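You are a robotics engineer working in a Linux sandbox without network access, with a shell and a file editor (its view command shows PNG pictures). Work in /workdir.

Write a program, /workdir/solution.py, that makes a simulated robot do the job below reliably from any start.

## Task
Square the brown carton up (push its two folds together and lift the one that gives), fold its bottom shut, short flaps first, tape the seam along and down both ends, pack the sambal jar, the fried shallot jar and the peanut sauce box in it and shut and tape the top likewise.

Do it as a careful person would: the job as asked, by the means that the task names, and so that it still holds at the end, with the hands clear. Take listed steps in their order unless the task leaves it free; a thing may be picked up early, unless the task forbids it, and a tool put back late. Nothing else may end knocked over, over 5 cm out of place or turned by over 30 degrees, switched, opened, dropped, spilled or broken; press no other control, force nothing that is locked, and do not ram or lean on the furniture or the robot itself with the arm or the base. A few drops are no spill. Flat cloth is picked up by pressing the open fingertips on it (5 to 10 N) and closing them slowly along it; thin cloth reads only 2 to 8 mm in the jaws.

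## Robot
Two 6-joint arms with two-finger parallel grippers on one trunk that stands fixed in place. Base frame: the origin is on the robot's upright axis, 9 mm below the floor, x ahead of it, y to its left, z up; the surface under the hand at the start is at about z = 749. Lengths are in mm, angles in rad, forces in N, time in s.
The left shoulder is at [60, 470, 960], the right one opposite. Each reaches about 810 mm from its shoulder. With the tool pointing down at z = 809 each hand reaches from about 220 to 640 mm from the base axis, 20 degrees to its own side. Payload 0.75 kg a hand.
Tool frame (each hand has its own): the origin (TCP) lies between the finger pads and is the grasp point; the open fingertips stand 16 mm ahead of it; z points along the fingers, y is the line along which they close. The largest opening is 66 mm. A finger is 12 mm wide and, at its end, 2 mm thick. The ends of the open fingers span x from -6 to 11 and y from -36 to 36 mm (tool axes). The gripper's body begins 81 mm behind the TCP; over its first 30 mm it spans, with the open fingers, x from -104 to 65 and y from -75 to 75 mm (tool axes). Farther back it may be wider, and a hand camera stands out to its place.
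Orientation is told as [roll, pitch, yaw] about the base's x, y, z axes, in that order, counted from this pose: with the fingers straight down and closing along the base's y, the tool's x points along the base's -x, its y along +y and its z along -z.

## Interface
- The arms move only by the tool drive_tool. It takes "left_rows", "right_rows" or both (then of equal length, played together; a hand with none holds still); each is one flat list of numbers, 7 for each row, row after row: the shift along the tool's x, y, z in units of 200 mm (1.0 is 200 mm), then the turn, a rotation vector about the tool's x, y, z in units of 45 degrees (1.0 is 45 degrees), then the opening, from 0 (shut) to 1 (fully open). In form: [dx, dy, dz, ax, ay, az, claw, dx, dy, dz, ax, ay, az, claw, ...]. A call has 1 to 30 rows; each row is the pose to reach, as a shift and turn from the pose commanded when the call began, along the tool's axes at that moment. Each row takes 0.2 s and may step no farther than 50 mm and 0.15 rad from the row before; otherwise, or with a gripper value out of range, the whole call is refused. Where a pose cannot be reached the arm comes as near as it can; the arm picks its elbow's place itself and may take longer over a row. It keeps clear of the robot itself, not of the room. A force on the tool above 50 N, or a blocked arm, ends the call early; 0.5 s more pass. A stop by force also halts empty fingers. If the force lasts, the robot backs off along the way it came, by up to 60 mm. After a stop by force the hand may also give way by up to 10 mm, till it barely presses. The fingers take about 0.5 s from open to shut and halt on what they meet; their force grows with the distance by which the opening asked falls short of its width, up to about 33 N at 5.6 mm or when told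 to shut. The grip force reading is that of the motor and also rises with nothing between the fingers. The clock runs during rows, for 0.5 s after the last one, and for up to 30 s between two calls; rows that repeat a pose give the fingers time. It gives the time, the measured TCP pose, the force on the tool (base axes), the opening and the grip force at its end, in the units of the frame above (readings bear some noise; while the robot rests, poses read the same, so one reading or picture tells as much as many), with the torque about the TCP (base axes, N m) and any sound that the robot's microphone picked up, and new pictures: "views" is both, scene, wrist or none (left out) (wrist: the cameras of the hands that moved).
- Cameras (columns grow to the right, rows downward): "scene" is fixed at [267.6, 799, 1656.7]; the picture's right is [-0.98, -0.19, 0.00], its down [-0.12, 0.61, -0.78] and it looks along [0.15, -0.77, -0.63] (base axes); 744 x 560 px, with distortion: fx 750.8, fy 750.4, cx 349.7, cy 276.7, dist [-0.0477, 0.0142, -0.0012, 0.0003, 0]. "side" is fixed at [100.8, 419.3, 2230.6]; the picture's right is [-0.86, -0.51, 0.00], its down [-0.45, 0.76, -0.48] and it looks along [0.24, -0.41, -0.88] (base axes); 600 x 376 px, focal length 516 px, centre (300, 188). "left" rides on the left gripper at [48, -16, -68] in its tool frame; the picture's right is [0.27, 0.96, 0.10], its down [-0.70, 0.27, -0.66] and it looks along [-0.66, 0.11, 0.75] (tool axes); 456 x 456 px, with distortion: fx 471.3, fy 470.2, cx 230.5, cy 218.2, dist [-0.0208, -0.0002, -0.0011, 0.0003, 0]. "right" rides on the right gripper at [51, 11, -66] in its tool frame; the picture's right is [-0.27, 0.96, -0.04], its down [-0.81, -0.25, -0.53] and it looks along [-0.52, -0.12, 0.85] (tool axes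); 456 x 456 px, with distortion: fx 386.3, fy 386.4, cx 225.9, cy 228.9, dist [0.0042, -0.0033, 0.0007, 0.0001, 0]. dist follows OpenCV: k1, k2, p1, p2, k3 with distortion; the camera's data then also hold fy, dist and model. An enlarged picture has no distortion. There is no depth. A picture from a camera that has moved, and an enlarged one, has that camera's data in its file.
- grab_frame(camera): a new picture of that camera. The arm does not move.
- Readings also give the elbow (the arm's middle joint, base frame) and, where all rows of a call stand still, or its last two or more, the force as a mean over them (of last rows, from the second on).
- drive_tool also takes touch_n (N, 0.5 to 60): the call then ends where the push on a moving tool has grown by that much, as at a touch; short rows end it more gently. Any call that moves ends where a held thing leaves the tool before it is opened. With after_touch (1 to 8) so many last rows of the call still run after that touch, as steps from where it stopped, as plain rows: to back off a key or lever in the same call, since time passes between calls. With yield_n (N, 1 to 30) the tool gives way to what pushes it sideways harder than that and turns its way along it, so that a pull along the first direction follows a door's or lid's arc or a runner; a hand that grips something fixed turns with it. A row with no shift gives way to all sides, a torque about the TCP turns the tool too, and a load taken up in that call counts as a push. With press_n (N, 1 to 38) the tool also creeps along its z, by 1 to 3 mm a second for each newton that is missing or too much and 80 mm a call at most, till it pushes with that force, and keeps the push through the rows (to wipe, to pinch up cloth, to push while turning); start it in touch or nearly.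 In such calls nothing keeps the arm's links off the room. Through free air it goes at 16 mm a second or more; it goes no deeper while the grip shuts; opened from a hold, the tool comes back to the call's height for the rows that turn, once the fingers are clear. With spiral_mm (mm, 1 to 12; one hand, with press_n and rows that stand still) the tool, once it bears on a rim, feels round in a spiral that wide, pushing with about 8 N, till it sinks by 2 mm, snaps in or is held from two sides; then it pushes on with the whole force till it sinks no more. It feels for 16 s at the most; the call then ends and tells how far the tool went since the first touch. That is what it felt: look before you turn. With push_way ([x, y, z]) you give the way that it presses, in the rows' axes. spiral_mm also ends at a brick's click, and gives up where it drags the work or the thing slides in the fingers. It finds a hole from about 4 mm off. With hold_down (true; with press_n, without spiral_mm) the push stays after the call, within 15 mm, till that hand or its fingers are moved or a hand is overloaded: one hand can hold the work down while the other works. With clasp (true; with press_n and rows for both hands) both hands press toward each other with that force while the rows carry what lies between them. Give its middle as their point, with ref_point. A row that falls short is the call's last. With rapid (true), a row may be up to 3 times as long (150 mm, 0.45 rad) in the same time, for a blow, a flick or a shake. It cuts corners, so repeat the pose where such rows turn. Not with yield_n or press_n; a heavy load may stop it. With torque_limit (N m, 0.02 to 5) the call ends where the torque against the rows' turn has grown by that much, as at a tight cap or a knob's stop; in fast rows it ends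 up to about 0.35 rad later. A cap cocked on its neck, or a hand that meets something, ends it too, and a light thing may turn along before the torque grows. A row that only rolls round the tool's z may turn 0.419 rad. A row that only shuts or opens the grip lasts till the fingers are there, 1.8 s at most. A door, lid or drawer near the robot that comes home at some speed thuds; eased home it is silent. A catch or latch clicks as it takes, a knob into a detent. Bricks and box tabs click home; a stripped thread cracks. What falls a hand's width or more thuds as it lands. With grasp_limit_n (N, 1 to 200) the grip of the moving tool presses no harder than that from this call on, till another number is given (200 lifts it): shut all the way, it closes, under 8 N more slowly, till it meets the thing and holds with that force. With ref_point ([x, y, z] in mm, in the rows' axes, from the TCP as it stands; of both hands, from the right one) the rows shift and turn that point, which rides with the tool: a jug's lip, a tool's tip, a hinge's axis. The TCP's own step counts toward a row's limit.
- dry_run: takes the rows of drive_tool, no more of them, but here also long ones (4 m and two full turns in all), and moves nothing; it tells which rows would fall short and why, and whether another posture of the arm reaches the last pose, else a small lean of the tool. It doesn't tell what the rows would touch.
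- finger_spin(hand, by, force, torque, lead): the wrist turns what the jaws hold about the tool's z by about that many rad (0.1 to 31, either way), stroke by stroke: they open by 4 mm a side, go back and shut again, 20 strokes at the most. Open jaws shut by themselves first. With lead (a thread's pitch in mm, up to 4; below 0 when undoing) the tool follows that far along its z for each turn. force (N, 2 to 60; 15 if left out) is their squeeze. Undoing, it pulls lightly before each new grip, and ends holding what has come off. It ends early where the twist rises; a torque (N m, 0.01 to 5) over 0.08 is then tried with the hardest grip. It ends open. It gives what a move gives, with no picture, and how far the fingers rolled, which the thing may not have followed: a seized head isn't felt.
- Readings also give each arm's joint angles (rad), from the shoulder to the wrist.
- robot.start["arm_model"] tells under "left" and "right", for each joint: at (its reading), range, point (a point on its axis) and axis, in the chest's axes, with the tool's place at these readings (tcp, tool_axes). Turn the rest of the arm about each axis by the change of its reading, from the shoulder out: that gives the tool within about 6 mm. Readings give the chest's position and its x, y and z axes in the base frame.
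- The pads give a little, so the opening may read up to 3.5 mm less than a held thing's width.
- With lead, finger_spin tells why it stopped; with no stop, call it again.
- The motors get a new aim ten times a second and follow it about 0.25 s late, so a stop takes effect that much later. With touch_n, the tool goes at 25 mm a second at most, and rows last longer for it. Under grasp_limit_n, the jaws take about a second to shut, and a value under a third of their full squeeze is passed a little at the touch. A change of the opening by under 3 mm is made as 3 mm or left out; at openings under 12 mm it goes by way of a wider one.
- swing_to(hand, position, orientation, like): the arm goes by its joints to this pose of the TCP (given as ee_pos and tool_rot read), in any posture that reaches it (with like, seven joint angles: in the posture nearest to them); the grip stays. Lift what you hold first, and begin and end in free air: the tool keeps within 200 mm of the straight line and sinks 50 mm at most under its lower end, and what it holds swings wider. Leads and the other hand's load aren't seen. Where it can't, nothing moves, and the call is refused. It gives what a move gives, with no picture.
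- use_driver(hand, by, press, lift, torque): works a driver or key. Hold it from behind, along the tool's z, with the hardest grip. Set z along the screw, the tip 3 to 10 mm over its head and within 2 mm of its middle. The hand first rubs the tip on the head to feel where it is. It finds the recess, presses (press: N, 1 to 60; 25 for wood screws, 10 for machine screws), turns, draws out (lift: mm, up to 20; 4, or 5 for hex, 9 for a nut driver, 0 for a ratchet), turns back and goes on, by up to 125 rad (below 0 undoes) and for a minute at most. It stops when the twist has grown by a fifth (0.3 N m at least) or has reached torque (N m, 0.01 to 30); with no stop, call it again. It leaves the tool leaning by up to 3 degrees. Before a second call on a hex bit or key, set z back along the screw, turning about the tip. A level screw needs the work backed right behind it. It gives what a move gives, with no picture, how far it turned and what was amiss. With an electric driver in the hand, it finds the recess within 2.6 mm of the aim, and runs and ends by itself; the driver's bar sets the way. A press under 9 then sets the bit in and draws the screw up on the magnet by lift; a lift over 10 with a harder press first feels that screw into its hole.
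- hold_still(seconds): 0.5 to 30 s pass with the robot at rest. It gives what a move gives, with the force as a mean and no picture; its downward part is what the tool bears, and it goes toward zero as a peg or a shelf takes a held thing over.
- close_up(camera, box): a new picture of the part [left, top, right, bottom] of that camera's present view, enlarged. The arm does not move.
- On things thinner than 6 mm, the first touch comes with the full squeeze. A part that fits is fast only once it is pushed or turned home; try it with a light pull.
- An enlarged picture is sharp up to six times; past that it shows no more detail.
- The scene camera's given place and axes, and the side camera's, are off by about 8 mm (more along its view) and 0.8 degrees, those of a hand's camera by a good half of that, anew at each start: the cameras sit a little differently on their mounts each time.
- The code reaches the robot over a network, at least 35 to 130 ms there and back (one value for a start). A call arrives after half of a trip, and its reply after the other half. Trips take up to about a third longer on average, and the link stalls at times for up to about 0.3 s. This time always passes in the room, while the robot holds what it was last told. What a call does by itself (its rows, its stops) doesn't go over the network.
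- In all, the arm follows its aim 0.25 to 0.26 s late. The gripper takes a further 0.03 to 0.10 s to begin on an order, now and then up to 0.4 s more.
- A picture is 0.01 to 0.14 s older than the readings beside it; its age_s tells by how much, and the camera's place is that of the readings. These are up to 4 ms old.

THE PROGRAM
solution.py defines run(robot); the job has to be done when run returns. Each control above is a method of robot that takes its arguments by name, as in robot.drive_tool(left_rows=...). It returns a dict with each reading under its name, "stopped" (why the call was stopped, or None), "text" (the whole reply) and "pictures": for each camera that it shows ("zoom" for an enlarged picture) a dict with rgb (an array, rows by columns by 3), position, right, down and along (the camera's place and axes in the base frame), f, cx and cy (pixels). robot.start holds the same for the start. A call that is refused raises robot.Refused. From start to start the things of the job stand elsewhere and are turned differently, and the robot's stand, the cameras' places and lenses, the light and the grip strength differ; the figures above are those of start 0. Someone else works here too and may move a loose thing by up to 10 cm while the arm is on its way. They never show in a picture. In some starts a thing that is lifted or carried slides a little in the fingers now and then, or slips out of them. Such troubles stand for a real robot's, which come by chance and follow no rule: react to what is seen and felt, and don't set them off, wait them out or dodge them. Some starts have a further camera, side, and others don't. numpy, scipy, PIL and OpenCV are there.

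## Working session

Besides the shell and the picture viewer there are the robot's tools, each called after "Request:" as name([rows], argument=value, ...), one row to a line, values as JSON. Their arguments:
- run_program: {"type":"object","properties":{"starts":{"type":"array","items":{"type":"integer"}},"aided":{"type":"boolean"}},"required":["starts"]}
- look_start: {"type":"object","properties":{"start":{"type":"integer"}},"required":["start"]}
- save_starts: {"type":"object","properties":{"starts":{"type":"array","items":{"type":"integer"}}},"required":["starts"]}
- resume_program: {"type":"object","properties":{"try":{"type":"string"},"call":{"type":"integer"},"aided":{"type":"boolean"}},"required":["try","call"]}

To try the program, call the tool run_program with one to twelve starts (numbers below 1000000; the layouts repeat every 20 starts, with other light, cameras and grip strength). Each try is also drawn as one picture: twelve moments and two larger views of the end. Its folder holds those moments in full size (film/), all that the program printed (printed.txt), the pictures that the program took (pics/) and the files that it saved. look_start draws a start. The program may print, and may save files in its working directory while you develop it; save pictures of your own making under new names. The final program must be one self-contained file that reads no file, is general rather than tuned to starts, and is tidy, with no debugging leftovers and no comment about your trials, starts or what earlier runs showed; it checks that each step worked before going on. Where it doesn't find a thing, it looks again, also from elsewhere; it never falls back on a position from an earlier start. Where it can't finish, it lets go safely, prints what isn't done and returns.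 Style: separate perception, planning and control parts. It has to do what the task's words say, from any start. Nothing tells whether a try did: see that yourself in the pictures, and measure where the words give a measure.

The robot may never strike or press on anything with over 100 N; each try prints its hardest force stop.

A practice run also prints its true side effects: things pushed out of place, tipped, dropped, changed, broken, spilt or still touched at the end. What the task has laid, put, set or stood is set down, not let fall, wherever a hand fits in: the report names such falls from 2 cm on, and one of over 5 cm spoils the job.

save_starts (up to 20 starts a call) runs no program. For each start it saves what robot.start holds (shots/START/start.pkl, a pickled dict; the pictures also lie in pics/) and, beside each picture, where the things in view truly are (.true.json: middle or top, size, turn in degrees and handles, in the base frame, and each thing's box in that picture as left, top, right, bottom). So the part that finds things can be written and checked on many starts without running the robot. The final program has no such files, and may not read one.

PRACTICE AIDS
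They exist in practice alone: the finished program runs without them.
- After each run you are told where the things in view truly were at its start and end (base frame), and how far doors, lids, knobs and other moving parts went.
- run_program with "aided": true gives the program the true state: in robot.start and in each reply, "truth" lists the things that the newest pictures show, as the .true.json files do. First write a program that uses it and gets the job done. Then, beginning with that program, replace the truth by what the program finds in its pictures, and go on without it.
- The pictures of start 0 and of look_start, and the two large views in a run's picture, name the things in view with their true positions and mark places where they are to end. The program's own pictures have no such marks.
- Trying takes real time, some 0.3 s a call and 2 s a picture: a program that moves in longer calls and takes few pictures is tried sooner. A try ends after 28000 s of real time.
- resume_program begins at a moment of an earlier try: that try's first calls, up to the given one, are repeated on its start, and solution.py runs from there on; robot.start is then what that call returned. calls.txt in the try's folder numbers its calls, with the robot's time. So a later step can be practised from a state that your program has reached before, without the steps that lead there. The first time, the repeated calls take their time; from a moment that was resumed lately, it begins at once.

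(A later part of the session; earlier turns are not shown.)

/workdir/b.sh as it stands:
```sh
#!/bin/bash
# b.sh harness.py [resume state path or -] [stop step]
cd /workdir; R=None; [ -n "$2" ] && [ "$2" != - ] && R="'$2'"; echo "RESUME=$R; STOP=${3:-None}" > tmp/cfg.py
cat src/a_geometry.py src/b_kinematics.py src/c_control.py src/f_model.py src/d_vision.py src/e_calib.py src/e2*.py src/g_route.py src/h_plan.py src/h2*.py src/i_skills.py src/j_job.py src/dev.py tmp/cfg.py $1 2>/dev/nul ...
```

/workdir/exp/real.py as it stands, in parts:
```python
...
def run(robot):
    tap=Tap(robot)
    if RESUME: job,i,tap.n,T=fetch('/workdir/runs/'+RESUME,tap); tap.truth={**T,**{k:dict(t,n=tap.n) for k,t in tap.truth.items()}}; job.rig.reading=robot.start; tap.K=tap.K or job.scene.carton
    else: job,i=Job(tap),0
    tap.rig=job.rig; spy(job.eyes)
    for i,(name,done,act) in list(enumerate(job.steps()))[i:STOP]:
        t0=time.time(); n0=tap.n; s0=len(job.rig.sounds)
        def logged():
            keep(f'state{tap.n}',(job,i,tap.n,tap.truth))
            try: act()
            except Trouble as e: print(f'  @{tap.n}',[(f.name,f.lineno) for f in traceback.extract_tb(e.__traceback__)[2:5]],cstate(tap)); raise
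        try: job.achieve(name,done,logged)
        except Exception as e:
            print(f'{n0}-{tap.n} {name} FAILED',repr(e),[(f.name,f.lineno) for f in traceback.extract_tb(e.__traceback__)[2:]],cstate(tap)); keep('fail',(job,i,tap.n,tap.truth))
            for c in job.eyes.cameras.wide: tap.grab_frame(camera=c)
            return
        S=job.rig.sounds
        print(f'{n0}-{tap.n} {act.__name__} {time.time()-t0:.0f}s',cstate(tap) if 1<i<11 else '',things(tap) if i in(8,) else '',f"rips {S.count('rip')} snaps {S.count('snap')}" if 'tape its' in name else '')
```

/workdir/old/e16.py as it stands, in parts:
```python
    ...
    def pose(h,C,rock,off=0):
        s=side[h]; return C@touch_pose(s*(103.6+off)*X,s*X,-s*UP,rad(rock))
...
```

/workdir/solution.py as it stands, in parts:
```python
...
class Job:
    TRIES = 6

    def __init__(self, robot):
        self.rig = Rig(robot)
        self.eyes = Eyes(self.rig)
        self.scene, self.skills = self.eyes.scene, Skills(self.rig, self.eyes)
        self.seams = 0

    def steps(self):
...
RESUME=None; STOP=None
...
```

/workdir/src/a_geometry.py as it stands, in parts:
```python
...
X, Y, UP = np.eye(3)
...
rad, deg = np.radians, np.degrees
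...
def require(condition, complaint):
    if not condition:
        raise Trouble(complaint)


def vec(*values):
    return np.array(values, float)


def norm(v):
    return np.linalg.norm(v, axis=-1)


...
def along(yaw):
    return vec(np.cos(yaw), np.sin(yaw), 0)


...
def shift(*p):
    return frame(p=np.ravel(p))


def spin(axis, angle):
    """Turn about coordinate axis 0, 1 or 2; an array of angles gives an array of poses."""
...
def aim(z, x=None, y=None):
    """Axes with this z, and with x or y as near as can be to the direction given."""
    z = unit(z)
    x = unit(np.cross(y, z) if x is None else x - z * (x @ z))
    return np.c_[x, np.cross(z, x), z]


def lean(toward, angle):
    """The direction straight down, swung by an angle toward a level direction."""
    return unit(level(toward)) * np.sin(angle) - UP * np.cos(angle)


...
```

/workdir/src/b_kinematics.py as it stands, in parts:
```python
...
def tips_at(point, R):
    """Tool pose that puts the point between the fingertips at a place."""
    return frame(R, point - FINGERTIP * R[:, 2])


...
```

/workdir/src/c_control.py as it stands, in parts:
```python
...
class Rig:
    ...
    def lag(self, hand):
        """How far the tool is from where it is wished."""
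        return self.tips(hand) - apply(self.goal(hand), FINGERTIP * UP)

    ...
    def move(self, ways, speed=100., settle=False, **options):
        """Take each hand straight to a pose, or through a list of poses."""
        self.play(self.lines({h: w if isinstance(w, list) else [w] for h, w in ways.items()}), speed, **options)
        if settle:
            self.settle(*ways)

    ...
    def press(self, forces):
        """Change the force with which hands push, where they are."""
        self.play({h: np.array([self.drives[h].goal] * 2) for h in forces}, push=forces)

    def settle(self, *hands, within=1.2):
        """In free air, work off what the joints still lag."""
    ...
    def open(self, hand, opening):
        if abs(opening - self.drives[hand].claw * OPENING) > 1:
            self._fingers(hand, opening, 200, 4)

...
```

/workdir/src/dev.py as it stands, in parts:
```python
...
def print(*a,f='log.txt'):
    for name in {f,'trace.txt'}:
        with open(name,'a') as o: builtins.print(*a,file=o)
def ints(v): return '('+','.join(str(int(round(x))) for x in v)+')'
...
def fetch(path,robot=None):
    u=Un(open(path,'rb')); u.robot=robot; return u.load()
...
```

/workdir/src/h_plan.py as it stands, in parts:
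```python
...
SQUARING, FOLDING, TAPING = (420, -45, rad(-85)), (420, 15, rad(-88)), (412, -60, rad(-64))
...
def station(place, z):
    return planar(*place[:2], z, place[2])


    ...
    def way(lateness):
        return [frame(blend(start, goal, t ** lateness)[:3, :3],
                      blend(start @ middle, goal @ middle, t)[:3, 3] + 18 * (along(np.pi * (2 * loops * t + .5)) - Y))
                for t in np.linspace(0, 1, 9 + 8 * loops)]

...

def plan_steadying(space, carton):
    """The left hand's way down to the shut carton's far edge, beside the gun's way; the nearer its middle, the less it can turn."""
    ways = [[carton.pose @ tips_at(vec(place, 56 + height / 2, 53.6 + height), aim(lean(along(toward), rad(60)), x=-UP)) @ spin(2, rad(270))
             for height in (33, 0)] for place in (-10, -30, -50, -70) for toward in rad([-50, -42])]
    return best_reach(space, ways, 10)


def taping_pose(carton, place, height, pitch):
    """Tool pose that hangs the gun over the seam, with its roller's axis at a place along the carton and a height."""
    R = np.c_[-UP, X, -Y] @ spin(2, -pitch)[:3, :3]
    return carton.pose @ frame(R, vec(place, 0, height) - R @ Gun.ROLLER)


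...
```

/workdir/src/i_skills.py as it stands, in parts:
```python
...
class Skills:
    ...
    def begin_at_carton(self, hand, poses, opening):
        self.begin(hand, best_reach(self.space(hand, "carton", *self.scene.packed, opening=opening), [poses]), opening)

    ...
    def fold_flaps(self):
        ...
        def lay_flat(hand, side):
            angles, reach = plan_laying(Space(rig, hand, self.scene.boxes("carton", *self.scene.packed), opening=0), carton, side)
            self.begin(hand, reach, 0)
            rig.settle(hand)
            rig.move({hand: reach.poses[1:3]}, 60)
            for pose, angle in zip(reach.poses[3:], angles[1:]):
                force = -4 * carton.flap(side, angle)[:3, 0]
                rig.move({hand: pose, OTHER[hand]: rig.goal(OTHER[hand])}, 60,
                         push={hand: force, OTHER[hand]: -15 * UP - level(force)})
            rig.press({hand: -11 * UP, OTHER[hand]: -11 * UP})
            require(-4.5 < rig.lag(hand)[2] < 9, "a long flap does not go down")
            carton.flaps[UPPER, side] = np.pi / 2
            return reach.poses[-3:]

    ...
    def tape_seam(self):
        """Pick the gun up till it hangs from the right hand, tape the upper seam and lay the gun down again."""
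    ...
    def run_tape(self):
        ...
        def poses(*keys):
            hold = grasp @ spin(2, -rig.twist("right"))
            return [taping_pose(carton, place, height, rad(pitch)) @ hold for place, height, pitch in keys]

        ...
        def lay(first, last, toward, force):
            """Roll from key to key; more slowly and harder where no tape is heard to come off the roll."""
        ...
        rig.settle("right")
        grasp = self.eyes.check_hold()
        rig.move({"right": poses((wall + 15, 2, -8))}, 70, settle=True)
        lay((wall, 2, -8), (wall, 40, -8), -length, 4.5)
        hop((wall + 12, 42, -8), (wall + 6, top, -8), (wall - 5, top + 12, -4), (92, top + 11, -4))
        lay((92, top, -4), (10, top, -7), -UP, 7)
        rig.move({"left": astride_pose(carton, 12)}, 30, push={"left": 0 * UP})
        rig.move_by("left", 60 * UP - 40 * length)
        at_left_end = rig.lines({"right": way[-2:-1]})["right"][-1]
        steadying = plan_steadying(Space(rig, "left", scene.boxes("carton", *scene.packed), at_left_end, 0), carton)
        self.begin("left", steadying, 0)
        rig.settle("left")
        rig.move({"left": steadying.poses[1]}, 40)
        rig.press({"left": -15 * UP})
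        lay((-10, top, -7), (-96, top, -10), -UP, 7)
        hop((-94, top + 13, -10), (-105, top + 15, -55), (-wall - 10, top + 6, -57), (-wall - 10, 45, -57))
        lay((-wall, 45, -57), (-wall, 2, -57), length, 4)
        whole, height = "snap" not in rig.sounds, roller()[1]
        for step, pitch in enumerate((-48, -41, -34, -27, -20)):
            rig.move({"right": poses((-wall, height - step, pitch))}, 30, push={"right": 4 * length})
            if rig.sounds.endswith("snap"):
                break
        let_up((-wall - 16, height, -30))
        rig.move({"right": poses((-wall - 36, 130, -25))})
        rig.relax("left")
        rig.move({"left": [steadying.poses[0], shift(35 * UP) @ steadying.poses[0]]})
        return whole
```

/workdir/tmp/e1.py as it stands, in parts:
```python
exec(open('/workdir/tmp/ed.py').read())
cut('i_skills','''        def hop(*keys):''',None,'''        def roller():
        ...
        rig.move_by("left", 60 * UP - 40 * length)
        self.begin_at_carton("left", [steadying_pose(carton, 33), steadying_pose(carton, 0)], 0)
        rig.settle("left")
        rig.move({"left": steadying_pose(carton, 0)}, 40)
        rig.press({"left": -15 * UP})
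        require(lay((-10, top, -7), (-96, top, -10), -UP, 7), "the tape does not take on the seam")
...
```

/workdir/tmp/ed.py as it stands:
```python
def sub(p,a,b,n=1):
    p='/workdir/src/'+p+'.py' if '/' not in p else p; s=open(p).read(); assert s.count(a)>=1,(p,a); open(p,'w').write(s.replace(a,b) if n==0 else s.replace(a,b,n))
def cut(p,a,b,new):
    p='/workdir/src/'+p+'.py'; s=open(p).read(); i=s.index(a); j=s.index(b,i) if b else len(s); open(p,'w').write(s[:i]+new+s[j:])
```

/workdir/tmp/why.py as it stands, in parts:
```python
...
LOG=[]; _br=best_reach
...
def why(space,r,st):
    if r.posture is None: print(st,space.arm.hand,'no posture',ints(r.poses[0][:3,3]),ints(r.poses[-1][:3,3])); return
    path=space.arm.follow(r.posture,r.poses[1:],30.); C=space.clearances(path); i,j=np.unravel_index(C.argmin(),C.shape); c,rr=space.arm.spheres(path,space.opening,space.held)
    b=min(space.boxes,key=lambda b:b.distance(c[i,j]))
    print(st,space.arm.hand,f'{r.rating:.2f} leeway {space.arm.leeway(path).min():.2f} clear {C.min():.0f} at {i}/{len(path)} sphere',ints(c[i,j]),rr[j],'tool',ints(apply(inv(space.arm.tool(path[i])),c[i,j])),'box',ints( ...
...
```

```bash
cd /workdir && cat src/dev.py; cat tmp/off.py; cat tmp/t2.py; cat ls.sh t.sh g.sh; nproc
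```

```text
# ---------------- development helpers ----------------
import pickle, time, sys, os, builtins, traceback, io
np.set_printoptions(precision=1, suppress=True, linewidth=200)
def print(*a,f='log.txt'):
    for name in {f,'trace.txt'}:
        with open(name,'a') as o: builtins.print(*a,file=o)
def ints(v): return '('+','.join(str(int(round(x))) for x in v)+')'
class Tap:
    """wraps the robot: counts calls, keeps the truth"""
    def __init__(s,robot,n=0):
        s._r=robot; s.n=n; s.truth={}; s.start=robot.start; s.Refused=robot.Refused; s.rig=None; s.K=None; s._note(robot.start)
    def _note(s,r):
        for t in r.get('truth',[]): s.truth[t['name']]=dict(t,n=s.n)
        s.K=true_carton(s) or s.K
        odd=[l for l in r['text'].split('\n') if not l.startswith(('left_','right_','chest','time','stops so far','taken')) and 'joints allow' not in l and 'times; it has' not in l and l not in('heard: rip','heard: snap') and l]
        if odd: print('  !!',s.n,odd)
    def __getattr__(s,name):
        f=getattr(s._r,name)
        def call(**kw):
            s.n+=1; r=f(**kw); s._note(r)
            if s.rig and name in('drive_tool','hold_still'):
                s.rig.reading=r; st=[x for x in traceback.extract_stack() if x.name in SKILLS][-1:]
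                o=f'[{s.n}] '+''.join(f'{x.name[:6]}:{x.lineno} ' for x in st)+cstate(s)
                for h in HANDS:
                    if h+'_rows' in kw: o+=f" |{h[0]} e{ints(s.rig.lag(h))} p{ints(s.rig.drives[h].push)} o{s.rig.opening(h):.0f}"+(f" tw{deg(s.rig.twist(h)):.0f} F{r[h+'_finger_force']:.0f}" if s.rig.drives[h].held is not None else '')
                if s.rig.drives['right'].held is not None and len(s.rig.drives['right'].held)>5: o+=gstate(s)
                print(o,r.get('heard') or '',f='trace.txt')
            return r
        return call
SKILLS=[n for n in vars(Skills) if n not in('begin','begin_at_carton','space')]
def fresh(tap): return {k[13:]:t for k,t in tap.truth.items() if k.startswith('brown carton') and t['n']==tap.n}
def true_carton(tap):
    """Carton with z toward its top; None if too little is in view"""
    T=fresh(tap); A={k[13:]:t for k,t in tap.truth.items() if k.startswith('brown carton')}
    ws=sorted([(t['n'],rad(90-(180-t['now'] if k=='back wall' else t['now']))) for k,t in A.items() if k.endswith('wall')]); sk=ws[-1][1] if ws else rad(88)
    sn,cs=np.sin(sk),np.cos(sk)
    loc={'front':(0,71.8),'back':(140*sn,70-140*cs-1.8),'left':(-100+70*sn-1.8*cs,70-70*cs-1.8*sn),'right':(100+70*sn+1.8*cs,70-70*cs+1.8*sn)}; P,Q=[],[]
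    for k,t in T.items():
        w=k.split()
        if k=='': P.append((0,71.8,0)); Q.append(t['centre'])
        elif w[-1]=='wall': P.append((*loc[w[0]],0)); Q.append(t['centre'])
        elif w[-1]=='flap': P.append((*loc[w[0]],(48 if w[0] in('front','back') else 44.2)*(1 if w[1]=='top' else -1))); Q.append(t['pivot'])
    P,Q=np.array(P,float),np.array(Q,float)
    if len(P)<3 or np.linalg.svd(P-P.mean(0))[1][1]<15:
        c=T.get('')
        return Carton.lying(planar(*c['centre'][:2],c['centre'][2]-1.8,rad(c['yaw'])),sk) if c and c['centre'][2]-c['foot_top_z'][0]<5 else None
    R=Rotation.align_vectors(Q-Q.mean(0),P-P.mean(0))[0].as_matrix()
    fl=rad([[A.get(f'{s} {e} flap',{'now':0})['now'] for s in('right','front','left','back')] for e in('top','bottom')])
    K=Carton(frame(R,Q.mean(0)-R@P.mean(0)),fl)
    if R[2,2]<.7: K=K.turned_over(); K.skew=sk
    return K
def cstate(tap):
    K=tap.K
    if K is None: return 'C?'
    return f'C{ints(K.pose[:3,3])} y{deg(heading(K.pose[:,0])):.0f} t{deg(np.arccos(np.clip(K.pose[2,2],-1,1))):.0f} s{deg(K.skew):.0f} f{ints(deg(K.flaps[0]))}'
def true_gun_in_hand(tap):
    g=tap.truth.get('red tape gun')
    if not g or g['n']!=tap.n: return None
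    G=tap.rig.tool('right')@inv(Gun.GRASP); c=apply(inv(G),g['centre']); d=c-apply(inv(G),g['handles'][0])
    a=heading(d)-heading((93,18.5)); b=-np.arctan2(d[2],93)
    return shift(c)@spin(2,a)@spin(1,b)@shift(0,0,-29),deg([a,b])
def gstate(tap):
    K=tap.K; D=true_gun_in_hand(tap); G=tap.rig.tool('right')@inv(Gun.GRASP); V=inv(K.pose) if K else np.eye(4)
    return f' rigid{ints(apply(V@G,Gun.ROLLER))}'+(f' true{ints(apply(V@G@D[0],Gun.ROLLER))} tw{ints(D[1])}' if D else '')
def save_view(v,name,points=(),scale=1):
    im=v.rgb[...,::-1].copy()
    if len(points): im[v.room==0]=im[v.room==0]*.7+np.array([60,0,0])
    if scale!=1: im=cv2.resize(im,None,fx=scale,fy=scale,interpolation=cv2.INTER_CUBIC)
    for P,col in zip(points,((255,0,0),(0,255,0),(0,0,255))):
        for a in (v.project(P)+.5)*scale-.5:
            if np.abs(a).max()<5000: cv2.circle(im,tuple(np.round(a).astype(int)),1,col,-1)
    cv2.imwrite(name+'.png',im)
class Pk(pickle.Pickler):
    def persistent_id(s,o):
        if isinstance(o,type) and globals().get(o.__name__) is o and o.__module__==Rig.__module__: return o.__name__
        if isinstance(o,Tap): return '*robot'
class Un(pickle.Unpickler):
    def persistent_load(s,p): return s.robot if p=='*robot' else globals()[p]
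def keep(name,obj):
    with open(name+'.pkl','wb') as f: Pk(f).dump(obj)
def fetch(path,robot=None):
    u=Un(open(path,'rb')); u.robot=robot; return u.load()
GOODS=('fried shallot jar','sambal jar','peanut sauce box')
def things(tap):
    return ' '.join(f"{n.split()[-2][:4]}{ints(t['centre'])}t{t['tilt']}" for n,t in tap.truth.items() if n in GOODS+('red tape gun',))
def _vget(s): return {k:v for k,v in vars(s).items() if k not in('colour','room','cache')}|{'clear':np.packbits(s.room>0,1)}
def _vset(s,d):
    clear=np.unpackbits(d.pop('clear'),1)[:,:d['rgb'].shape[1]]; T=d['told']
    View.__init__(s,dict(rgb=d['rgb'],f=1,cx=1,cy=1,right=T[:3,0],down=T[:3,1],along=T[:3,2],position=T[:3,3]),d['camera']); vars(s).update(d); s.set_clear(clear)
View.__getstate__=_vget; View.__setstate__=_vset
import pickle,os,numpy as np
os.makedirs('/tmp/mock',exist_ok=True); _p=print
exec(compile(open('/workdir/solution.py').read(),'/workdir/solution.py','exec')); print=lambda *a,f=0,**k:_p(*a,**k)
def load(path): return fetch('/workdir/runs/'+path)[0]
exec(open('/workdir/tmp/off.py').read()); import glob
def tgood(d,n):
    t=d['truth'][n]; return Good(n,d['off']@planar(*t['centre'][:2],t['foot_top_z'][0],rad(t['yaw'])*('box' in n)),vec(*t['size']),'jar' in n)
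def tgun(d):
    t=d['truth']['red tape gun']; return Gun(d['off']@planar(*t['centre'][:2],t['foot_top_z'][0],rad(t['yaw'])))
def err(a,b,per=2*np.pi): return f"({a.pose[0,3]-b.pose[0,3]:.1f},{a.pose[1,3]-b.pose[1,3]:.1f},{deg(wrap(heading(a.pose[:,0])-heading(b.pose[:,0]),per)):.1f})"
def crop(v,things,size=300,others=()):
    W=[Wire(t) for t in things]; px=v.project(W[0].points); lo,hi=px.min(0),px.max(0); c=(lo+hi)/2; h=(hi-lo).max()*.62; k=size/(2*h)
    im=cv2.warpAffine(v.rgb[...,::-1].copy(),np.array([[k,0,size/2-k*c[0]],[0,k,size/2-k*c[1]]]),(size,size),flags=cv2.INTER_CUBIC)
    for w,col in zip(W,((255,0,0),(0,255,0))):
        for a in (v.project(w.points[w.seen(v,others)&v.shows(w.points)])-c)*k+size/2: cv2.circle(im,tuple(np.round(a).astype(int)),1,col,-1)
    return im
def sheet(ims,cols,name='/workdir/tmp/v.png'):
    ims=ims+[0*ims[0]]*(-len(ims)%cols); cv2.imwrite(name,np.vstack([np.hstack(ims[i:i+cols]) for i in range(0,len(ims),cols)]))
def tcart(d):
    K=d['true']; K=replace(K,pose=d['off']@K.pose); b=K.base(d['scene'].table)
    return Carton.lying(b,K.skew) if K.pose[2,2]<.7 else Carton(b@shift(0,0,50 if K.pose[2,3]-b[2,3]<80 else Carton.RIM),K.flaps,K.skew)
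def planpic(V,z,corner,boxes,cell=3.):
    plan=Plan(vec(500,-150,z),(350,800),cell); st=np.array([np.where(v.shows(plan.points)[...,None],plan.draw(v,v.rgb).astype(float),np.nan) for v in V])
    import warnings; warnings.simplefilter('ignore'); im=np.nan_to_num(np.nanmean(st,0)).astype(np.uint8)[...,::-1].copy()
    px=lambda P:np.int32((np.array(P)[:,:2]-plan.points[0,0,:2])/cell)
    cv2.polylines(im,[px(apply(corner,[(600,0,0),(0,0,0),(0,-1300,0)]))],False,(0,255,0))
    for b in boxes: cv2.polylines(im,[px(b.corners()[[0,2,6,4]])],True,(255,0,0)); cv2.putText(im,str(int(2*b.half[2])),tuple(px([b.pose[:3,3]])[0]),0,.4,(255,0,0))
    return im
#!/bin/bash
# ls.sh n [width]: logs of the last n runs
for R in $(ls /workdir/runs | tail -$1); do echo "== $R"; grep -v "heard: snap'" /workdir/runs/$R/log.txt | cut -c1-${2:-260}; done
#!/bin/bash
# t.sh from to [width] [run]: trace lines of the last run
R=${4:-$(ls /workdir/runs | tail -1)}
awk -v a=$1 -v b=$2 'match($0,/^\[[0-9]+\]/){n=substr($0,2,RLENGTH-2)+0; if(n>=a&&n<=b)print}' /workdir/runs/$R/trace.txt | cut -c1-${3:-170}
#!/bin/bash
# g.sh from to [run]: gun trace
./t.sh $1 $2 250 $3 | grep '|r' | sed -E 's/ t[0-9]+ s-?[0-9]//; s/(run_ta|tape_s):2//; s/C\(([0-9]+,-?[0-9]+),[0-9]+\) y/C\1,/; s/f\(90,90,90,90\)//; s/ F[0-9]+//; s/\|r //; s/ o[0-9]+//; s/p\(0,0,0\) //; s/rigid/R/; s/true/T/' | cut -c1-130
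2
```

```bash
cd /workdir && cat > tmp/e.py <<'EOF'
exec(open('/workdir/tmp/ed.py').read())
cut('h_plan','def plan_steadying','def taping_pose','''def steadying_pose(carton, height):
    """The shut left hand on the carton's far edge, beside the gun's way."""
    R = aim(lean(along(rad(-50)), rad(60)), x=-UP)
    return carton.pose @ tips_at(vec(-70, 56 + height / 2, 53.6 + height), R) @ spin(2, rad(270))


''')
cut('i_skills','        at_left_end = rig.lines','        rig.press({"left": -15 * UP})\n        lay((-10','''        self.begin_at_carton("left", [steadying_pose(carton, 33), steadying_pose(carton, 0)], 0)
        rig.settle("left")
        rig.move({"left": steadying_pose(carton, 0)}, 40)
''')
sub('i_skills','rig.move({"left": [steadying.poses[0], shift(35 * UP) @ steadying.poses[0]]})','rig.move({"left": [shift(z * UP) @ steadying_pose(carton, 33) for z in (0, 35)]})')
sub('i_skills','rig.press({"left": -15 * UP})\n        lay((-10','rig.press({"left": -17 * UP})\n        lay((-10')
sub('i_skills','require(-4.5 < rig.lag(hand)[2] < 9, "a long flap does not go down")','require(abs(rig.lag(hand)[2]) < 9 and norm(rig.lag(hand)) < 14, "a long flap does not go down")')
EOF
python3 tmp/e.py; ./b.sh exp/real.py; cat > tmp/f5.py <<'EOF'
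import sys; sys.argv=sys.argv[:1]; exec(open('/workdir/tmp/why.py').read())
rs=np.random.default_rng(0)
for k in range(8):
    j=fetch('/workdir/runs/'+('062_start29/state617.pkl' if k%2 else '062_start34/state270.pkl'),R())[0]; c=j.scene.carton; d=rs.uniform(-1,1,3)*(k>1)
    c.pose=shift(10*d[0],10*d[1],0)@station(TAPING,c.pose[2,3])@spin(2,rad(4*d[2])); LOG.clear()
    try: j.skills.tape_seam(); m='ok'
    except Trouble as e: m=str(e)
    print(ints(d*(10,10,4)),m,[round(r.rating,2) for s,r,st in LOG])
    if m!='ok': why(*LOG[-1])
EOF
python3 tmp/f5.py; for r in runs/062*; do echo $r; grep -n "p(0,0,-11).*p(0,0,-11)" $r/trace.txt | grep -v "o4[0-9]\|o5[0-9]" | cut -c1-170; done
```

```text
(0,0,0) ok [np.float64(0.81), 1, 1, 1, 1, 1, 1]
(0,0,0) ok [-inf, np.float64(0.58), 1, 1, 1, np.float64(0.58), 1]
(2,5,0) ok [np.float64(0.81), 1, 1, 1, 1, 1, 1]
(9,6,-4) ok [-inf, np.float64(0.58), 1, 1, 1, np.float64(0.22), np.float64(0.83)]
(7,-9,2) ok [np.float64(0.81), 1, 1, 1, 1, np.float64(0.59), 1]
(-6,7,0) ok [-inf, np.float64(0.58), 1, 1, 1, np.float64(0.57), 1]
(-4,-2,-4) ok [np.float64(0.81), 1, 1, 1, 1, np.float64(0.9), 1]
(-8,3,1) ok [-inf, np.float64(0.58), 1, 1, 1, np.float64(0.5), 1]
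runs/062_start25
227:[281] fold_f:2417 C(429,14,851) y-89 t0 s0 f(90,90,90,90) |l e(-3,-1,1) p(0,0,-11) o0 |r e(0,0,-3) p(0,0,-11) o0 
runs/062_start28
241:[286] fold_f:2417 C(419,17,867) y-88 t0 s0 f(90,90,90,90) |l e(-2,-1,1) p(0,0,-11) o0 |r e(-1,0,-3) p(0,0,-11) o0 
runs/062_start29
245:[286] fold_f:2417 C(417,13,859) y-89 t0 s1 f(90,90,90,90) |l e(-4,-3,1) p(0,0,-11) o0 |r e(0,-1,-2) p(0,0,-11) o0 
530:[606] fold_f:2417 C(408,-2,790) y-89 t0 s0 f(90,90,90,90) |l e(1,1,0) p(0,0,-11) o0 |r e(0,0,-2) p(0,0,-11) o0 
runs/062_start34
197:[247] fold_f:2417 C(419,13,862) y-88 t0 s1 f(90,90,90,90) |l e(-6,-4,0) p(0,0,-11) o0 |r e(0,0,-5) p(0,0,-11) o0 
```

```bash
cd /workdir && cat > tmp/e.py <<'EOF'
exec(open('/workdir/tmp/ed.py').read())
sub('/workdir/exp/real.py',"job,i,tap.n,T=fetch('/workdir/runs/'+RESUME,tap);","job,i,tap.n,T=min((fetch('/workdir/runs/'+p,tap) for p in RESUME.split(',')),key=lambda s:abs(s[0].rig.reading['time']-robot.start['time'])+norm(vec(*s[0].rig.reading['left_ee_pos'])-robot.start['left_ee_pos']));")
EOF
python3 tmp/e.py; ./b.sh exp/real.py 062_start25/state292.pkl,062_start34/state270.pkl 6; sed -i 's/TRIES = 6/TRIES = 1/' solution.py
```

```text
(no output)
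```

Request:
resume_program(try="062_start25", call=292, aided=true)

```text
start 25: the program ran to its end; ended at 761 s after 112 calls; force stops 0; side effects: none; picture: runs/063_start25/film.png
truly, at the start (base frame, mm): brown carton middle [361.0, -191.0, 734.0], turned -95.0 degrees; sambal jar middle [304.0, 53.0, 767.0], turned -99.0 degrees; brown carton inside top [319.0, -188.0, 806.0], turned -95.0 degrees; fried shallot jar middle [327.0, 185.0, 767.0], turned -88.0 degrees; peanut sauce box middle [487.0, 69.0, 753.0], turned 48.0 degrees; brown carton back wall middle [349.0, -331.0, 743.0], turned to 178.0 degrees (shut 90.0, open 0.0); brown carton back top flap middle [433.0, -338.0, 743.0], turned to 0.0 degrees (shut 90.0, open 0.0); brown carton left wall middle [364.0, -161.0, 740.0], turned to 2.0 degrees (shut 90.0, open 0.0); brown carton front top flap middle [445.0, -198.0, 734.0], turned to 0.0 degrees (shut 90.0, open 0.0); brown carton left top flap middle [443.0, -168.0, 740.0], turned to 0.0 degrees (shut 90.0, open 0.0); brown carton back bottom flap middle [266.0, -324.0, 743.0], turned to 0.0 degrees (shut 90.0, open 0.0); brown carton front bottom flap middle [278.0, -184.0, 734.0], turned to 0.0 degrees (shut 90.0, open 0.0); brown carton left bottom flap middle [284.0, -155.0, 740.0], turned to 0.0 degrees (shut 90.0, open 0.0); carton leaflet middle [686.0, -357.0, 865.0], turned -112.0 degrees; red tape gun middle [316.0, -561.0, 761.0], turned 31.0 degrees
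truly, at the end (base frame, mm): brown carton middle [350.0, -92.0, 851.0], turned -64.0 degrees; sambal jar middle [299.0, 288.0, 767.0], turned -78.0 degrees; brown carton inside top [414.0, -61.0, 893.0], turned -64.0 degrees; fried shallot jar middle [327.0, 382.0, 767.0], turned -59.0 degrees; peanut sauce box middle [468.0, 289.0, 753.0], turned 173.0 degrees; brown carton left bottom flap middle [385.0, -2.0, 895.0], turned to 90.0 degrees (shut 90.0, open 0.0); brown carton left wall middle [370.0, 31.0, 851.0], turned to 89.7 degrees (shut 90.0, open 0.0); brown carton right bottom flap middle [443.0, -120.0, 895.0], turned to 90.0 degrees (shut 90.0, open 0.0); brown carton front bottom flap middle [382.0, -77.0, 899.0], turned to 90.3 degrees (shut 90.0, open 0.0); brown carton right wall middle [459.0, -152.0, 851.0], turned to 89.7 degrees (shut 90.0, open 0.0); brown carton back bottom flap middle [447.0, -45.0, 899.0], turned to 90.3 degrees (shut 90.0, open 0.0); brown carton back wall middle [479.0, -30.0, 851.0], turned to 90.3 degrees (shut 90.0, open 0.0); brown carton left top flap middle [370.0, 31.0, 771.0], turned to 0.0 degrees (shut 90.0, open 0.0); brown carton right top flap middle [459.0, -153.0, 771.0], turned to -0.0 degrees (shut 90.0, open 0.0); brown carton front top flap middle [350.0, -92.0, 767.0], turned to 1.0 degrees (shut 90.0, open 0.0); brown carton back top flap middle [479.0, -30.0, 767.0], turned to 0.6 degrees (shut 90.0, open 0.0)
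truly, parts that move: brown carton back wall turns from 90 (shut) to 0 (open) degrees: 178 at the start, 45 to 178 on the way, 90.3 at the end; brown carton back top flap turns from 90 (shut) to 0 (open) degrees: 0 at the start, -4.5 to 1.2 on the way, 0.6 at the end; brown carton left wall turns from 90 (shut) to 0 (open) degrees: 2 at the start, 2 to 135 on the way, 89.7 at the end; brown carton front top flap turns from 90 (shut) to 0 (open) degrees: 0 at the start, -0.7 to 4.8 on the way, 1 at the end; brown carton left top flap turns from 90 (shut) to 0 (open) degrees: 0 at the start, 0 to 0 on the way, 0 at the end; brown carton back bottom flap turns from 90 (shut) to 0 (open) degrees: 0 at the start, 0 to 90.3 on the way, 90.3 at the end; brown carton front bottom flap turns from 90 (shut) to 0 (open) degrees: 0 at the start, 0 to 90.4 on the way, 90.3 at the end; brown carton left bottom flap turns from 90 (shut) to 0 (open) degrees: 0 at the start, 0 to 99.2 on the way, 90 at the end
```

Request:
resume_program(try="062_start34", call=270, aided=true)

```text
start 34: the program ran to its end; ended at 724 s after 111 calls; force stops 0; side effects: none; picture: runs/064_start34/film.png
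truly, at the start (base frame, mm): sambal jar middle [391.0, 184.0, 779.0], turned -125.0 degrees; brown carton inside top [393.0, -198.0, 816.0], turned 3.0 degrees; fried shallot jar middle [335.0, 94.0, 779.0], turned -96.0 degrees; peanut sauce box middle [435.0, 120.0, 764.0], turned -151.0 degrees; brown carton left top flap middle [356.0, -77.0, 751.0], turned to 0.0 degrees (shut 90.0, open 0.0); brown carton front top flap middle [386.0, -72.0, 745.0], turned to 0.0 degrees (shut 90.0, open 0.0); brown carton left bottom flap middle [365.0, -237.0, 751.0], turned to 0.0 degrees (shut 90.0, open 0.0); brown carton front bottom flap middle [395.0, -239.0, 745.0], turned to 0.0 degrees (shut 90.0, open 0.0); brown carton left wall middle [360.0, -157.0, 751.0], turned to 2.0 degrees (shut 90.0, open 0.0); brown carton back top flap middle [525.0, -64.0, 753.0], turned to 0.0 degrees (shut 90.0, open 0.0); brown carton back bottom flap middle [535.0, -231.0, 753.0], turned to 0.0 degrees (shut 90.0, open 0.0); brown carton back wall middle [530.0, -148.0, 753.0], turned to 178.0 degrees (shut 90.0, open 0.0); brown carton right top flap middle [556.0, -66.0, 747.0], turned to -0.0 degrees (shut 90.0, open 0.0); red tape gun middle [365.0, -541.0, 772.0], turned 52.0 degrees; carton leaflet middle [760.0, -222.0, 875.0], turned -104.0 degrees; checked tea towel middle [637.0, 365.0, 765.0], its own corners [[617.0, 439.0, 744.0], [731.0, 420.0, 744.0], [632.0, 304.0, 744.0], [498.0, 353.0, 744.0]], 21% lying open
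truly, at the end (base frame, mm): brown carton middle [355.0, -97.0, 862.0], turned -62.0 degrees; sambal jar middle [319.0, 369.0, 779.0], turned -105.0 degrees; brown carton inside top [418.0, -63.0, 904.0], turned -62.0 degrees; fried shallot jar middle [283.0, 262.0, 779.0], turned -86.0 degrees; peanut sauce box middle [411.0, 310.0, 764.0], turned 180.0 degrees; brown carton left bottom flap middle [386.0, -5.0, 906.0], turned to 90.0 degrees (shut 90.0, open 0.0); brown carton left wall middle [370.0, 26.0, 862.0], turned to 89.8 degrees (shut 90.0, open 0.0); brown carton right bottom flap middle [450.0, -121.0, 906.0], turned to 90.0 degrees (shut 90.0, open 0.0); brown carton front bottom flap middle [386.0, -80.0, 910.0], turned to 90.3 degrees (shut 90.0, open 0.0); brown carton back bottom flap middle [450.0, -46.0, 910.0], turned to 90.3 degrees (shut 90.0, open 0.0); brown carton right wall middle [467.0, -153.0, 862.0], turned to 89.8 degrees (shut 90.0, open 0.0); brown carton back wall middle [481.0, -29.0, 862.0], turned to 90.2 degrees (shut 90.0, open 0.0); brown carton left top flap middle [370.0, 26.0, 782.0], turned to -0.0 degrees (shut 90.0, open 0.0); brown carton right top flap middle [466.0, -153.0, 782.0], turned to -0.0 degrees (shut 90.0, open 0.0); brown carton front top flap middle [355.0, -97.0, 778.0], turned to 1.0 degrees (shut 90.0, open 0.0); brown carton back top flap middle [482.0, -29.0, 778.0], turned to -0.8 degrees (shut 90.0, open 0.0)
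truly, parts that move: brown carton left top flap turns from 90 (shut) to 0 (open) degrees: 0 at the start, 0 to 0 on the way, -0 at the end; brown carton front top flap turns from 90 (shut) to 0 (open) degrees: 0 at the start, -0.1 to 2.7 on the way, 1 at the end; brown carton left bottom flap turns from 90 (shut) to 0 (open) degrees: 0 at the start, 0 to 99.1 on the way, 90 at the end; brown carton front bottom flap turns from 90 (shut) to 0 (open) degrees: 0 at the start, 0 to 90.3 on the way, 90.3 at the end; brown carton left wall turns from 90 (shut) to 0 (open) degrees: 2 at the start, 2 to 135 on the way, 89.8 at the end; brown carton back top flap turns from 90 (shut) to 0 (open) degrees: 0 at the start, -1.8 to 0.6 on the way, -0.8 at the end; brown carton back bottom flap turns from 90 (shut) to 0 (open) degrees: 0 at the start, 0 to 90.3 on the way, 90.3 at the end; brown carton back wall turns from 90 (shut) to 0 (open) degrees: 178 at the start, 45 to 178 on the way, 90.2 at the end
```

```bash
cd /workdir && ./ls.sh 2 200; ./g.sh 328 395 063_start25; echo; ./g.sh 305 372 064_start34 | grep -v "^$" | cut -c1-120
```

```text
== 063_start25
292-404 tape 257s C(414,-61,851) y-64 t0 s0 f(90,90,90,90)  rips 15 snaps 1
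== 064_start34
270-381 tape 253s C(418,-63,862) y-62 t0 s0 f(90,90,90,90)  rips 15 snaps 1
[328] grip_g:2457 C414,-60,-64 f(87,51,87,51) e(1,-1,0) 
[329] grip_g:2457 C414,-60,-64 f(87,51,87,51) e(-1,0,0) 
[331] grip_g:2461 C414,-60,-64 f(87,51,87,51) e(1,1,1) 
[332] grip_g:2462 C414,-60,-64 f(87,51,87,51) e(0,1,0) 
[333] 484 C414,-60,-64 f(87,51,87,51) e(20,-47,-178) tw-0 R(444,-103,-15) T(448,-104,-13) tw(-1,0) 
[334] 484 C414,-60,-64 f(87,51,87,51) e(-1,-1,-1) tw-0 R(372,-164,-9) T(374,-162,-6) tw(-1,0) 
[342] 555 C414,-60,-64  e(1,-1,-4) tw0 R(131,-4,63) T(130,-3,65) tw(-1,0) 
[343] 556 C414,-60,-64  e(0,-1,-1) tw0 R(130,-3,66) T(130,0,68) tw(-1,0) 
[344] 556 C414,-60,-64  e(0,0,1) tw0 R(130,0,68) T(128,2,70) tw(-1,0) 
[345] 556 C415,-60,-64  e(0,0,0) tw0 R(129,-4,67) T(129,-2,69) tw(0,0) 
[346] 556 C415,-60,-64  e(0,0,2) tw0 R(130,-1,69) T(129,1,71) tw(-1,0) 
[348] 558 C415,-60,-64  e(0,0,0) tw0 R(130,-2,1) T(131,1,3) tw(0,0) 
[349] 559 C415,-60,-64  e(-1,-1,-1) tw0 R(116,-4,0) T(116,-1,2) tw(0,0) 
[350] 559 C415,-60,-64  e(-2,3,-1) p(-2,4,0) tw-1 R(110,-3,0) T(115,-1,1) tw(1,0) rip
[351] 559 C415,-60,-64  e(-3,3,-4) p(-2,4,0) tw-3 R(105,-6,18) T(112,-5,19) tw(2,0) rip
[352] 559 C415,-60,-64  e(-3,3,-5) p(-2,4,0) tw-4 R(100,-6,35) T(116,-3,35) tw(5,0) rip
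[353] 560 C415,-60,-64  e(1,-2,-1) tw-1 R(116,-2,41) T(115,0,37) tw(-1,0) 
[354] 560 C415,-60,-64  e(1,-2,-1) tw0 R(131,-2,40) T(130,-1,35) tw(-1,0) 
[355] 560 C415,-60,-64  e(0,0,-4) tw0 R(91,-3,68) T(90,0,64) tw(-1,0) 
[356] 560 C415,-60,-64  e(0,0,0) tw0 R(92,-3,72) T(92,0,67) tw(-1,0) 
[357] 561 C415,-60,-64  e(1,0,6) tw0 R(90,0,67) T(88,1,63) tw(-1,0) 
[358] 561 C415,-60,-64  e(1,0,6) p(0,0,-7) tw0 R(91,1,67) T(88,2,62) tw(-1,0) rip
[359] 561 C415,-60,-64  e(4,-3,6) p(0,0,-7) tw0 R(75,1,67) T(76,4,62) tw(0,0) rip
[360] 561 C415,-60,-64  e(3,-2,6) p(0,0,-7) tw0 R(54,0,67) T(55,3,62) tw(-1,0) rip
[361] 561 C415,-60,-64  e(4,-3,6) p(0,0,-7) tw0 R(35,1,67) T(35,5,62) tw(-1,0) rip
[362] 561 C415,-60,-64  e(4,-3,6) p(0,0,-7) tw0 R(16,3,67) T(14,4,62) tw(-1,0) rip
[369] 568 C414,-60,-64  e(4,-3,6) p(0,0,-7) tw0 R(-7,2,67) T(-8,5,62) tw(-1,0) rip
[370] 568 C414,-60,-64  e(4,-3,6) p(0,0,-7) tw0 R(-6,2,67) T(-8,5,62) tw(-1,0) 
[371] 568 C414,-60,-64  e(4,-3,6) p(0,0,-7) tw0 R(-25,2,67) T(-27,4,63) tw(-1,0) rip
[372] 568 C414,-60,-64  e(3,-3,6) p(0,0,-7) tw0 R(-46,1,67) T(-48,3,62) tw(-2,-1) rip
[373] 568 C414,-60,-64  e(4,-2,6) p(0,0,-7) tw0 R(-66,2,67) T(-67,6,62) tw(-1,0) rip
[374] 568 C414,-60,-64  e(5,-3,6) p(0,0,-7) tw0 R(-85,2,67) T(-84,5,62) tw(-1,0) rip
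[375] 569 C414,-60,-64  e(1,-1,-5) tw0 R(-92,-4,70) T(-94,-3,64) tw(-1,-1) 
[376] 569 C414,-60,-64  e(0,-1,-4) tw0 R(-125,-4,41) T(-119,-1,37) tw(-1,-1) 
[377] 569 C414,-60,-64  e(0,1,0) tw0 R(-127,-2,44) T(-123,1,39) tw(-1,0) 
[378] 570 C414,-60,-64  e(-3,3,-1) tw0 R(-120,-3,43) T(-116,-1,39) tw(-1,-1) 
[379] 570 C414,-60,-64  e(6,-2,0) p(2,-4,0) tw4 R(-112,1,45) T(-115,3,31) tw(-5,-1) rip
[380] 570 C414,-60,-64  e(6,-2,1) p(2,-4,0) tw8 R(-102,0,26) T(-118,3,-2) tw(-10,-1) rip
[381] 573 C414,-60,-64  e(3,0,-1) p(2,-4,0) tw10 R(-95,-1,26) T(-118,3,-5) tw(-12,0) 
[382] 573 C414,-60,-64  e(1,0,1) p(2,-4,0) tw13 R(-89,-1,28) T(-117,3,-3) tw(-13,0) snap
[383] 576 C414,-61,-64  e(3,-1,-2) tw13 R(-93,-1,24) T(-126,4,-2) tw(-14,0) 
[384] 577 C414,-61,-64  e(0,2,-5) tw13 R(-115,-2,139) T(-151,3,117) tw(-14,0) 
[387] 497 C414,-61,-64  e(-1,0,-1) tw0 R(371,-162,-8) T(394,-153,-14) tw(-2,6) 
[388] 498 C414,-61,-64  e(60,23,54) tw-0 R(458,-101,-11) T(479,-91,-20) tw(-1,6) 
[389] 498 C414,-61,-64  e(3,-1,1) tw-0 R(445,-159,-88) T(451,-148,-89) tw(-2,0) 
[390] leave_:2468 C414,-61,-64  e(3,-1,1) 
[391] leave_:2468 C414,-61,-64  e(2,-1,1) 
[392] leave_:2470 C414,-61,-64  e(0,1,-1) 
[393] C414,-61,-64  e(1,0,-1) 
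[394] C414,-61,-64  e(0,1,0) 

[305] 484 C414,-60,-64 f(87,49,87,49) e(0,0,0) tw-0 R(329,-185,-7) T(338,-180,-5) tw(-1,2) 
[311] 555 C414,-60,-64  e(0,-1,-4) tw0 R(131,-2,63) T(132,7,63) tw(0,3) 
[312] 556 C414,-60,-64  e(1,0,-2) tw0 R(131,-1,65) T(129,7,67) tw(-1,2) 
[313] 556 C414,-60,-64  e(0,0,3) tw0 R(130,0,70) T(130,7,70) tw(-1,2) 
[314] 556 C414,-60,-64  e(0,2,-3) tw0 R(128,-1,64) T(127,8,66) tw(-1,3) 
[315] 556 C414,-60,-64  e(0,-1,0) tw0 R(131,-2,67) T(129,6,69) tw(-1,2) 
[317] 558 C414,-60,-64  e(1,-1,0) tw0 R(131,-8,3) T(130,1,3) tw(-1,3) 
[318] 559 C414,-60,-64  e(0,-1,-2) tw0 R(115,-9,1) T(116,1,1) tw(-1,3) 
[319] 559 C414,-60,-64  e(-2,3,-2) p(-2,4,0) tw-1 R(109,-10,1) T(116,0,1) tw(2,3) 
[320] 559 C414,-60,-64  e(-4,6,-3) p(-2,5,0) tw-4 R(99,-11,1) T(115,-3,0) tw(4,2) 
[321] 559 C414,-60,-64  e(-5,7,-2) p(-3,5,0) tw-8 R(89,-12,4) T(115,-3,1) tw(8,2) rip
[322] 559 C414,-60,-64  e(-6,8,-4) p(-3,5,0) tw-11 R(76,-12,24) T(115,-3,18) tw(11,2) rip
[323] 559 C414,-60,-64  e(-7,8,-5) p(-3,5,0) tw-15 R(64,-15,41) T(116,-6,32) tw(15,2) rip
[324] 560 C414,-60,-64  e(1,-2,-2) tw-11 R(81,-8,49) T(116,0,38) tw(10,3) 
[325] 560 C414,-60,-64  e(1,-2,-1) tw-6 R(95,-8,46) T(115,-2,37) tw(6,2) 
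[326] 560 C414,-60,-64  e(2,-4,-2) tw-0 R(114,-9,42) T(115,0,36) tw(0,2) 
[327] 560 C414,-60,-64  e(1,-2,-2) tw0 R(128,-9,41) T(131,-1,34) tw(0,2) 
[328] 560 C414,-60,-64  e(1,0,-4) tw0 R(92,-9,69) T(94,-2,63) tw(0,2) 
[329] 560 C414,-60,-64  e(1,0,0) tw0 R(92,-7,73) T(94,1,67) tw(0,2) 
[330] 561 C414,-60,-64  e(1,0,6) tw0 R(91,-5,68) T(92,4,62) tw(0,2) 
[331] 561 C414,-60,-64  e(1,0,6) p(0,0,-7) tw0 R(91,-4,68) T(91,2,62) tw(-1,2) rip
[332] 561 C414,-61,-64  e(3,-4,6) p(0,0,-7) tw0 R(77,-4,68) T(77,1,62) tw(-1,1) rip
[333] 561 C414,-61,-64  e(4,-4,5) p(0,0,-7) tw0 R(57,-5,68) T(57,3,62) tw(-1,2) rip
[334] 561 C414,-61,-64  e(4,-4,6) p(0,0,-7) tw0 R(37,-4,68) T(37,3,62) tw(-1,2) rip
[335] 561 C414,-61,-64  e(4,-3,6) p(0,0,-7) tw0 R(17,-4,68) T(16,3,62) tw(-1,2) rip
[342] 568 C414,-61,-64  e(4,-3,6) p(0,0,-7) tw0 R(-6,-3,68) T(-7,5,62) tw(-1,2) rip
[343] 568 C414,-61,-64  e(4,-3,6) p(0,0,-7) tw0 R(-6,-3,68) T(-7,5,62) tw(-1,2) 
[344] 568 C414,-61,-64  e(4,-3,6) p(0,0,-7) tw0 R(-26,-2,68) T(-26,5,62) tw(-1,2) rip
[345] 568 C414,-61,-64  e(4,-3,6) p(0,0,-7) tw0 R(-46,-3,68) T(-47,2,62) tw(-1,1) rip
[346] 568 C414,-61,-64  e(5,-3,6) p(0,0,-7) tw0 R(-64,-3,68) T(-65,6,62) tw(-1,2) rip
[347] 568 C414,-61,-64  e(5,-3,6) p(0,0,-7) tw0 R(-86,-2,68) T(-88,4,62) tw(-1,2) rip
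[348] 569 C414,-61,-64  e(1,0,-3) tw0 R(-94,-9,72) T(-93,-2,65) tw(-1,2) 
[349] 569 C414,-61,-64  e(1,0,-4) tw0 R(-126,-9,43) T(-120,-3,38) tw(-1,1) 
[350] 569 C414,-61,-64  e(1,-1,-3) tw0 R(-126,-7,43) T(-120,0,38) tw(-1,2) 
[351] 569 C414,-61,-64  e(0,0,5) tw0 R(-128,-8,49) T(-121,0,44) tw(-1,2) 
[352] 569 C414,-61,-64  e(0,0,-2) tw0 R(-128,-8,43) T(-122,-1,38) tw(-1,2) 
[353] 569 C414,-61,-64  e(0,-1,-1) tw0 R(-127,-9,45) T(-121,-3,38) tw(-1,1) 
[354] 570 C414,-61,-64  e(-5,3,0) tw0 R(-122,-10,46) T(-119,-3,37) tw(-2,2) 
[355] 570 C414,-61,-64  e(10,-5,1) p(2,-4,0) tw6 R(-107,-4,48) T(-117,3,26) tw(-8,1) 
[356] 570 C414,-61,-64  e(10,-5,2) p(2,-4,0) tw14 R(-94,-4,64) T(-116,3,24) tw(-15,1) rip
[357] 570 C414,-62,-64  e(9,-4,1) p(2,-4,0) tw19 R(-85,-4,48) T(-117,7,-11) tw(-21,2) rip
[358] 573 C415,-63,-63  e(-1,0,1) p(2,-4,0) tw20 R(-80,-8,46) T(-117,5,-11) tw(-21,3) 
[359] 573 C416,-64,-63  e(-3,1,0) p(2,-4,0) tw20 R(-74,-8,42) T(-116,2,-11) tw(-21,2) snap
[360] 576 C416,-64,-63  e(2,-1,-2) tw20 R(-80,-6,30) T(-132,6,-13) tw(-21,2) 
[361] 577 C416,-64,-63  e(1,1,-4) tw20 R(-98,-6,154) T(-153,4,115) tw(-21,2) 
[364] 497 C418,-63,-62  e(-1,0,-2) tw0 R(316,-201,-9) T(332,-186,-17) tw(-2,5) 
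[365] 498 C418,-63,-62  e(-36,45,57) tw-0 R(368,-126,-7) T(385,-108,-13) tw(-1,5) 
[366] 498 C418,-63,-62  e(0,-1,1) tw-0 R(447,-112,-89) T(449,-96,-91) tw(-1,1) 
[367] leave_:2468 C418,-63,-62  e(0,-1,0) 
[368] leave_:2468 C418,-63,-62  e(0,0,0) 
[369] leave_:2470 C418,-63,-62  e(0,-1,1) 
[370] C418,-63,-62  e(0,-1,1) 
[371] C418,-63,-62  e(0,-1,2) 
```

```bash
cd /workdir && cat tmp/a3.py; ls runs/064_start34/*.pkl; python3 tmp/a3.py 064_start34
```

```text
exec(open('/workdir/tmp/t2.py').read())
d=fetch(sorted(glob.glob(f'/workdir/runs/{sys.argv[1]}/see*_carton.pkl'))[int(sys.argv[2]) if len(sys.argv)>2 else -1]); K=tcart(d)
W0=Wire.seen; Wire.seen=lambda s,*a:np.zeros(len(s.points),bool)
sheet([crop(v,[K],380) for v in d['views']],4); print(tape_contrast(d['views'],K).round(2).tolist())
runs/064_start34/see281_near.pkl
runs/064_start34/see298_carton.pkl
runs/064_start34/see301_near.pkl
runs/064_start34/see309_near.pkl
runs/064_start34/see316_roller.pkl
runs/064_start34/see374_gun.pkl
runs/064_start34/see381_carton.pkl
runs/064_start34/state270.pkl
[0.9200000166893005, 1.100000023841858, 1.2999999523162842, 1.3899999856948853, 1.4900000095367432, 1.5199999809265137, 1.4600000381469727, 1.25, 1.0800000429153442, 0.9800000190734863, 1.9500000476837158, 1.9900000095367432, 1.9500000476837158, 1.2999999523162842, 1.3600000143051147, 1.3300000429153442]
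```

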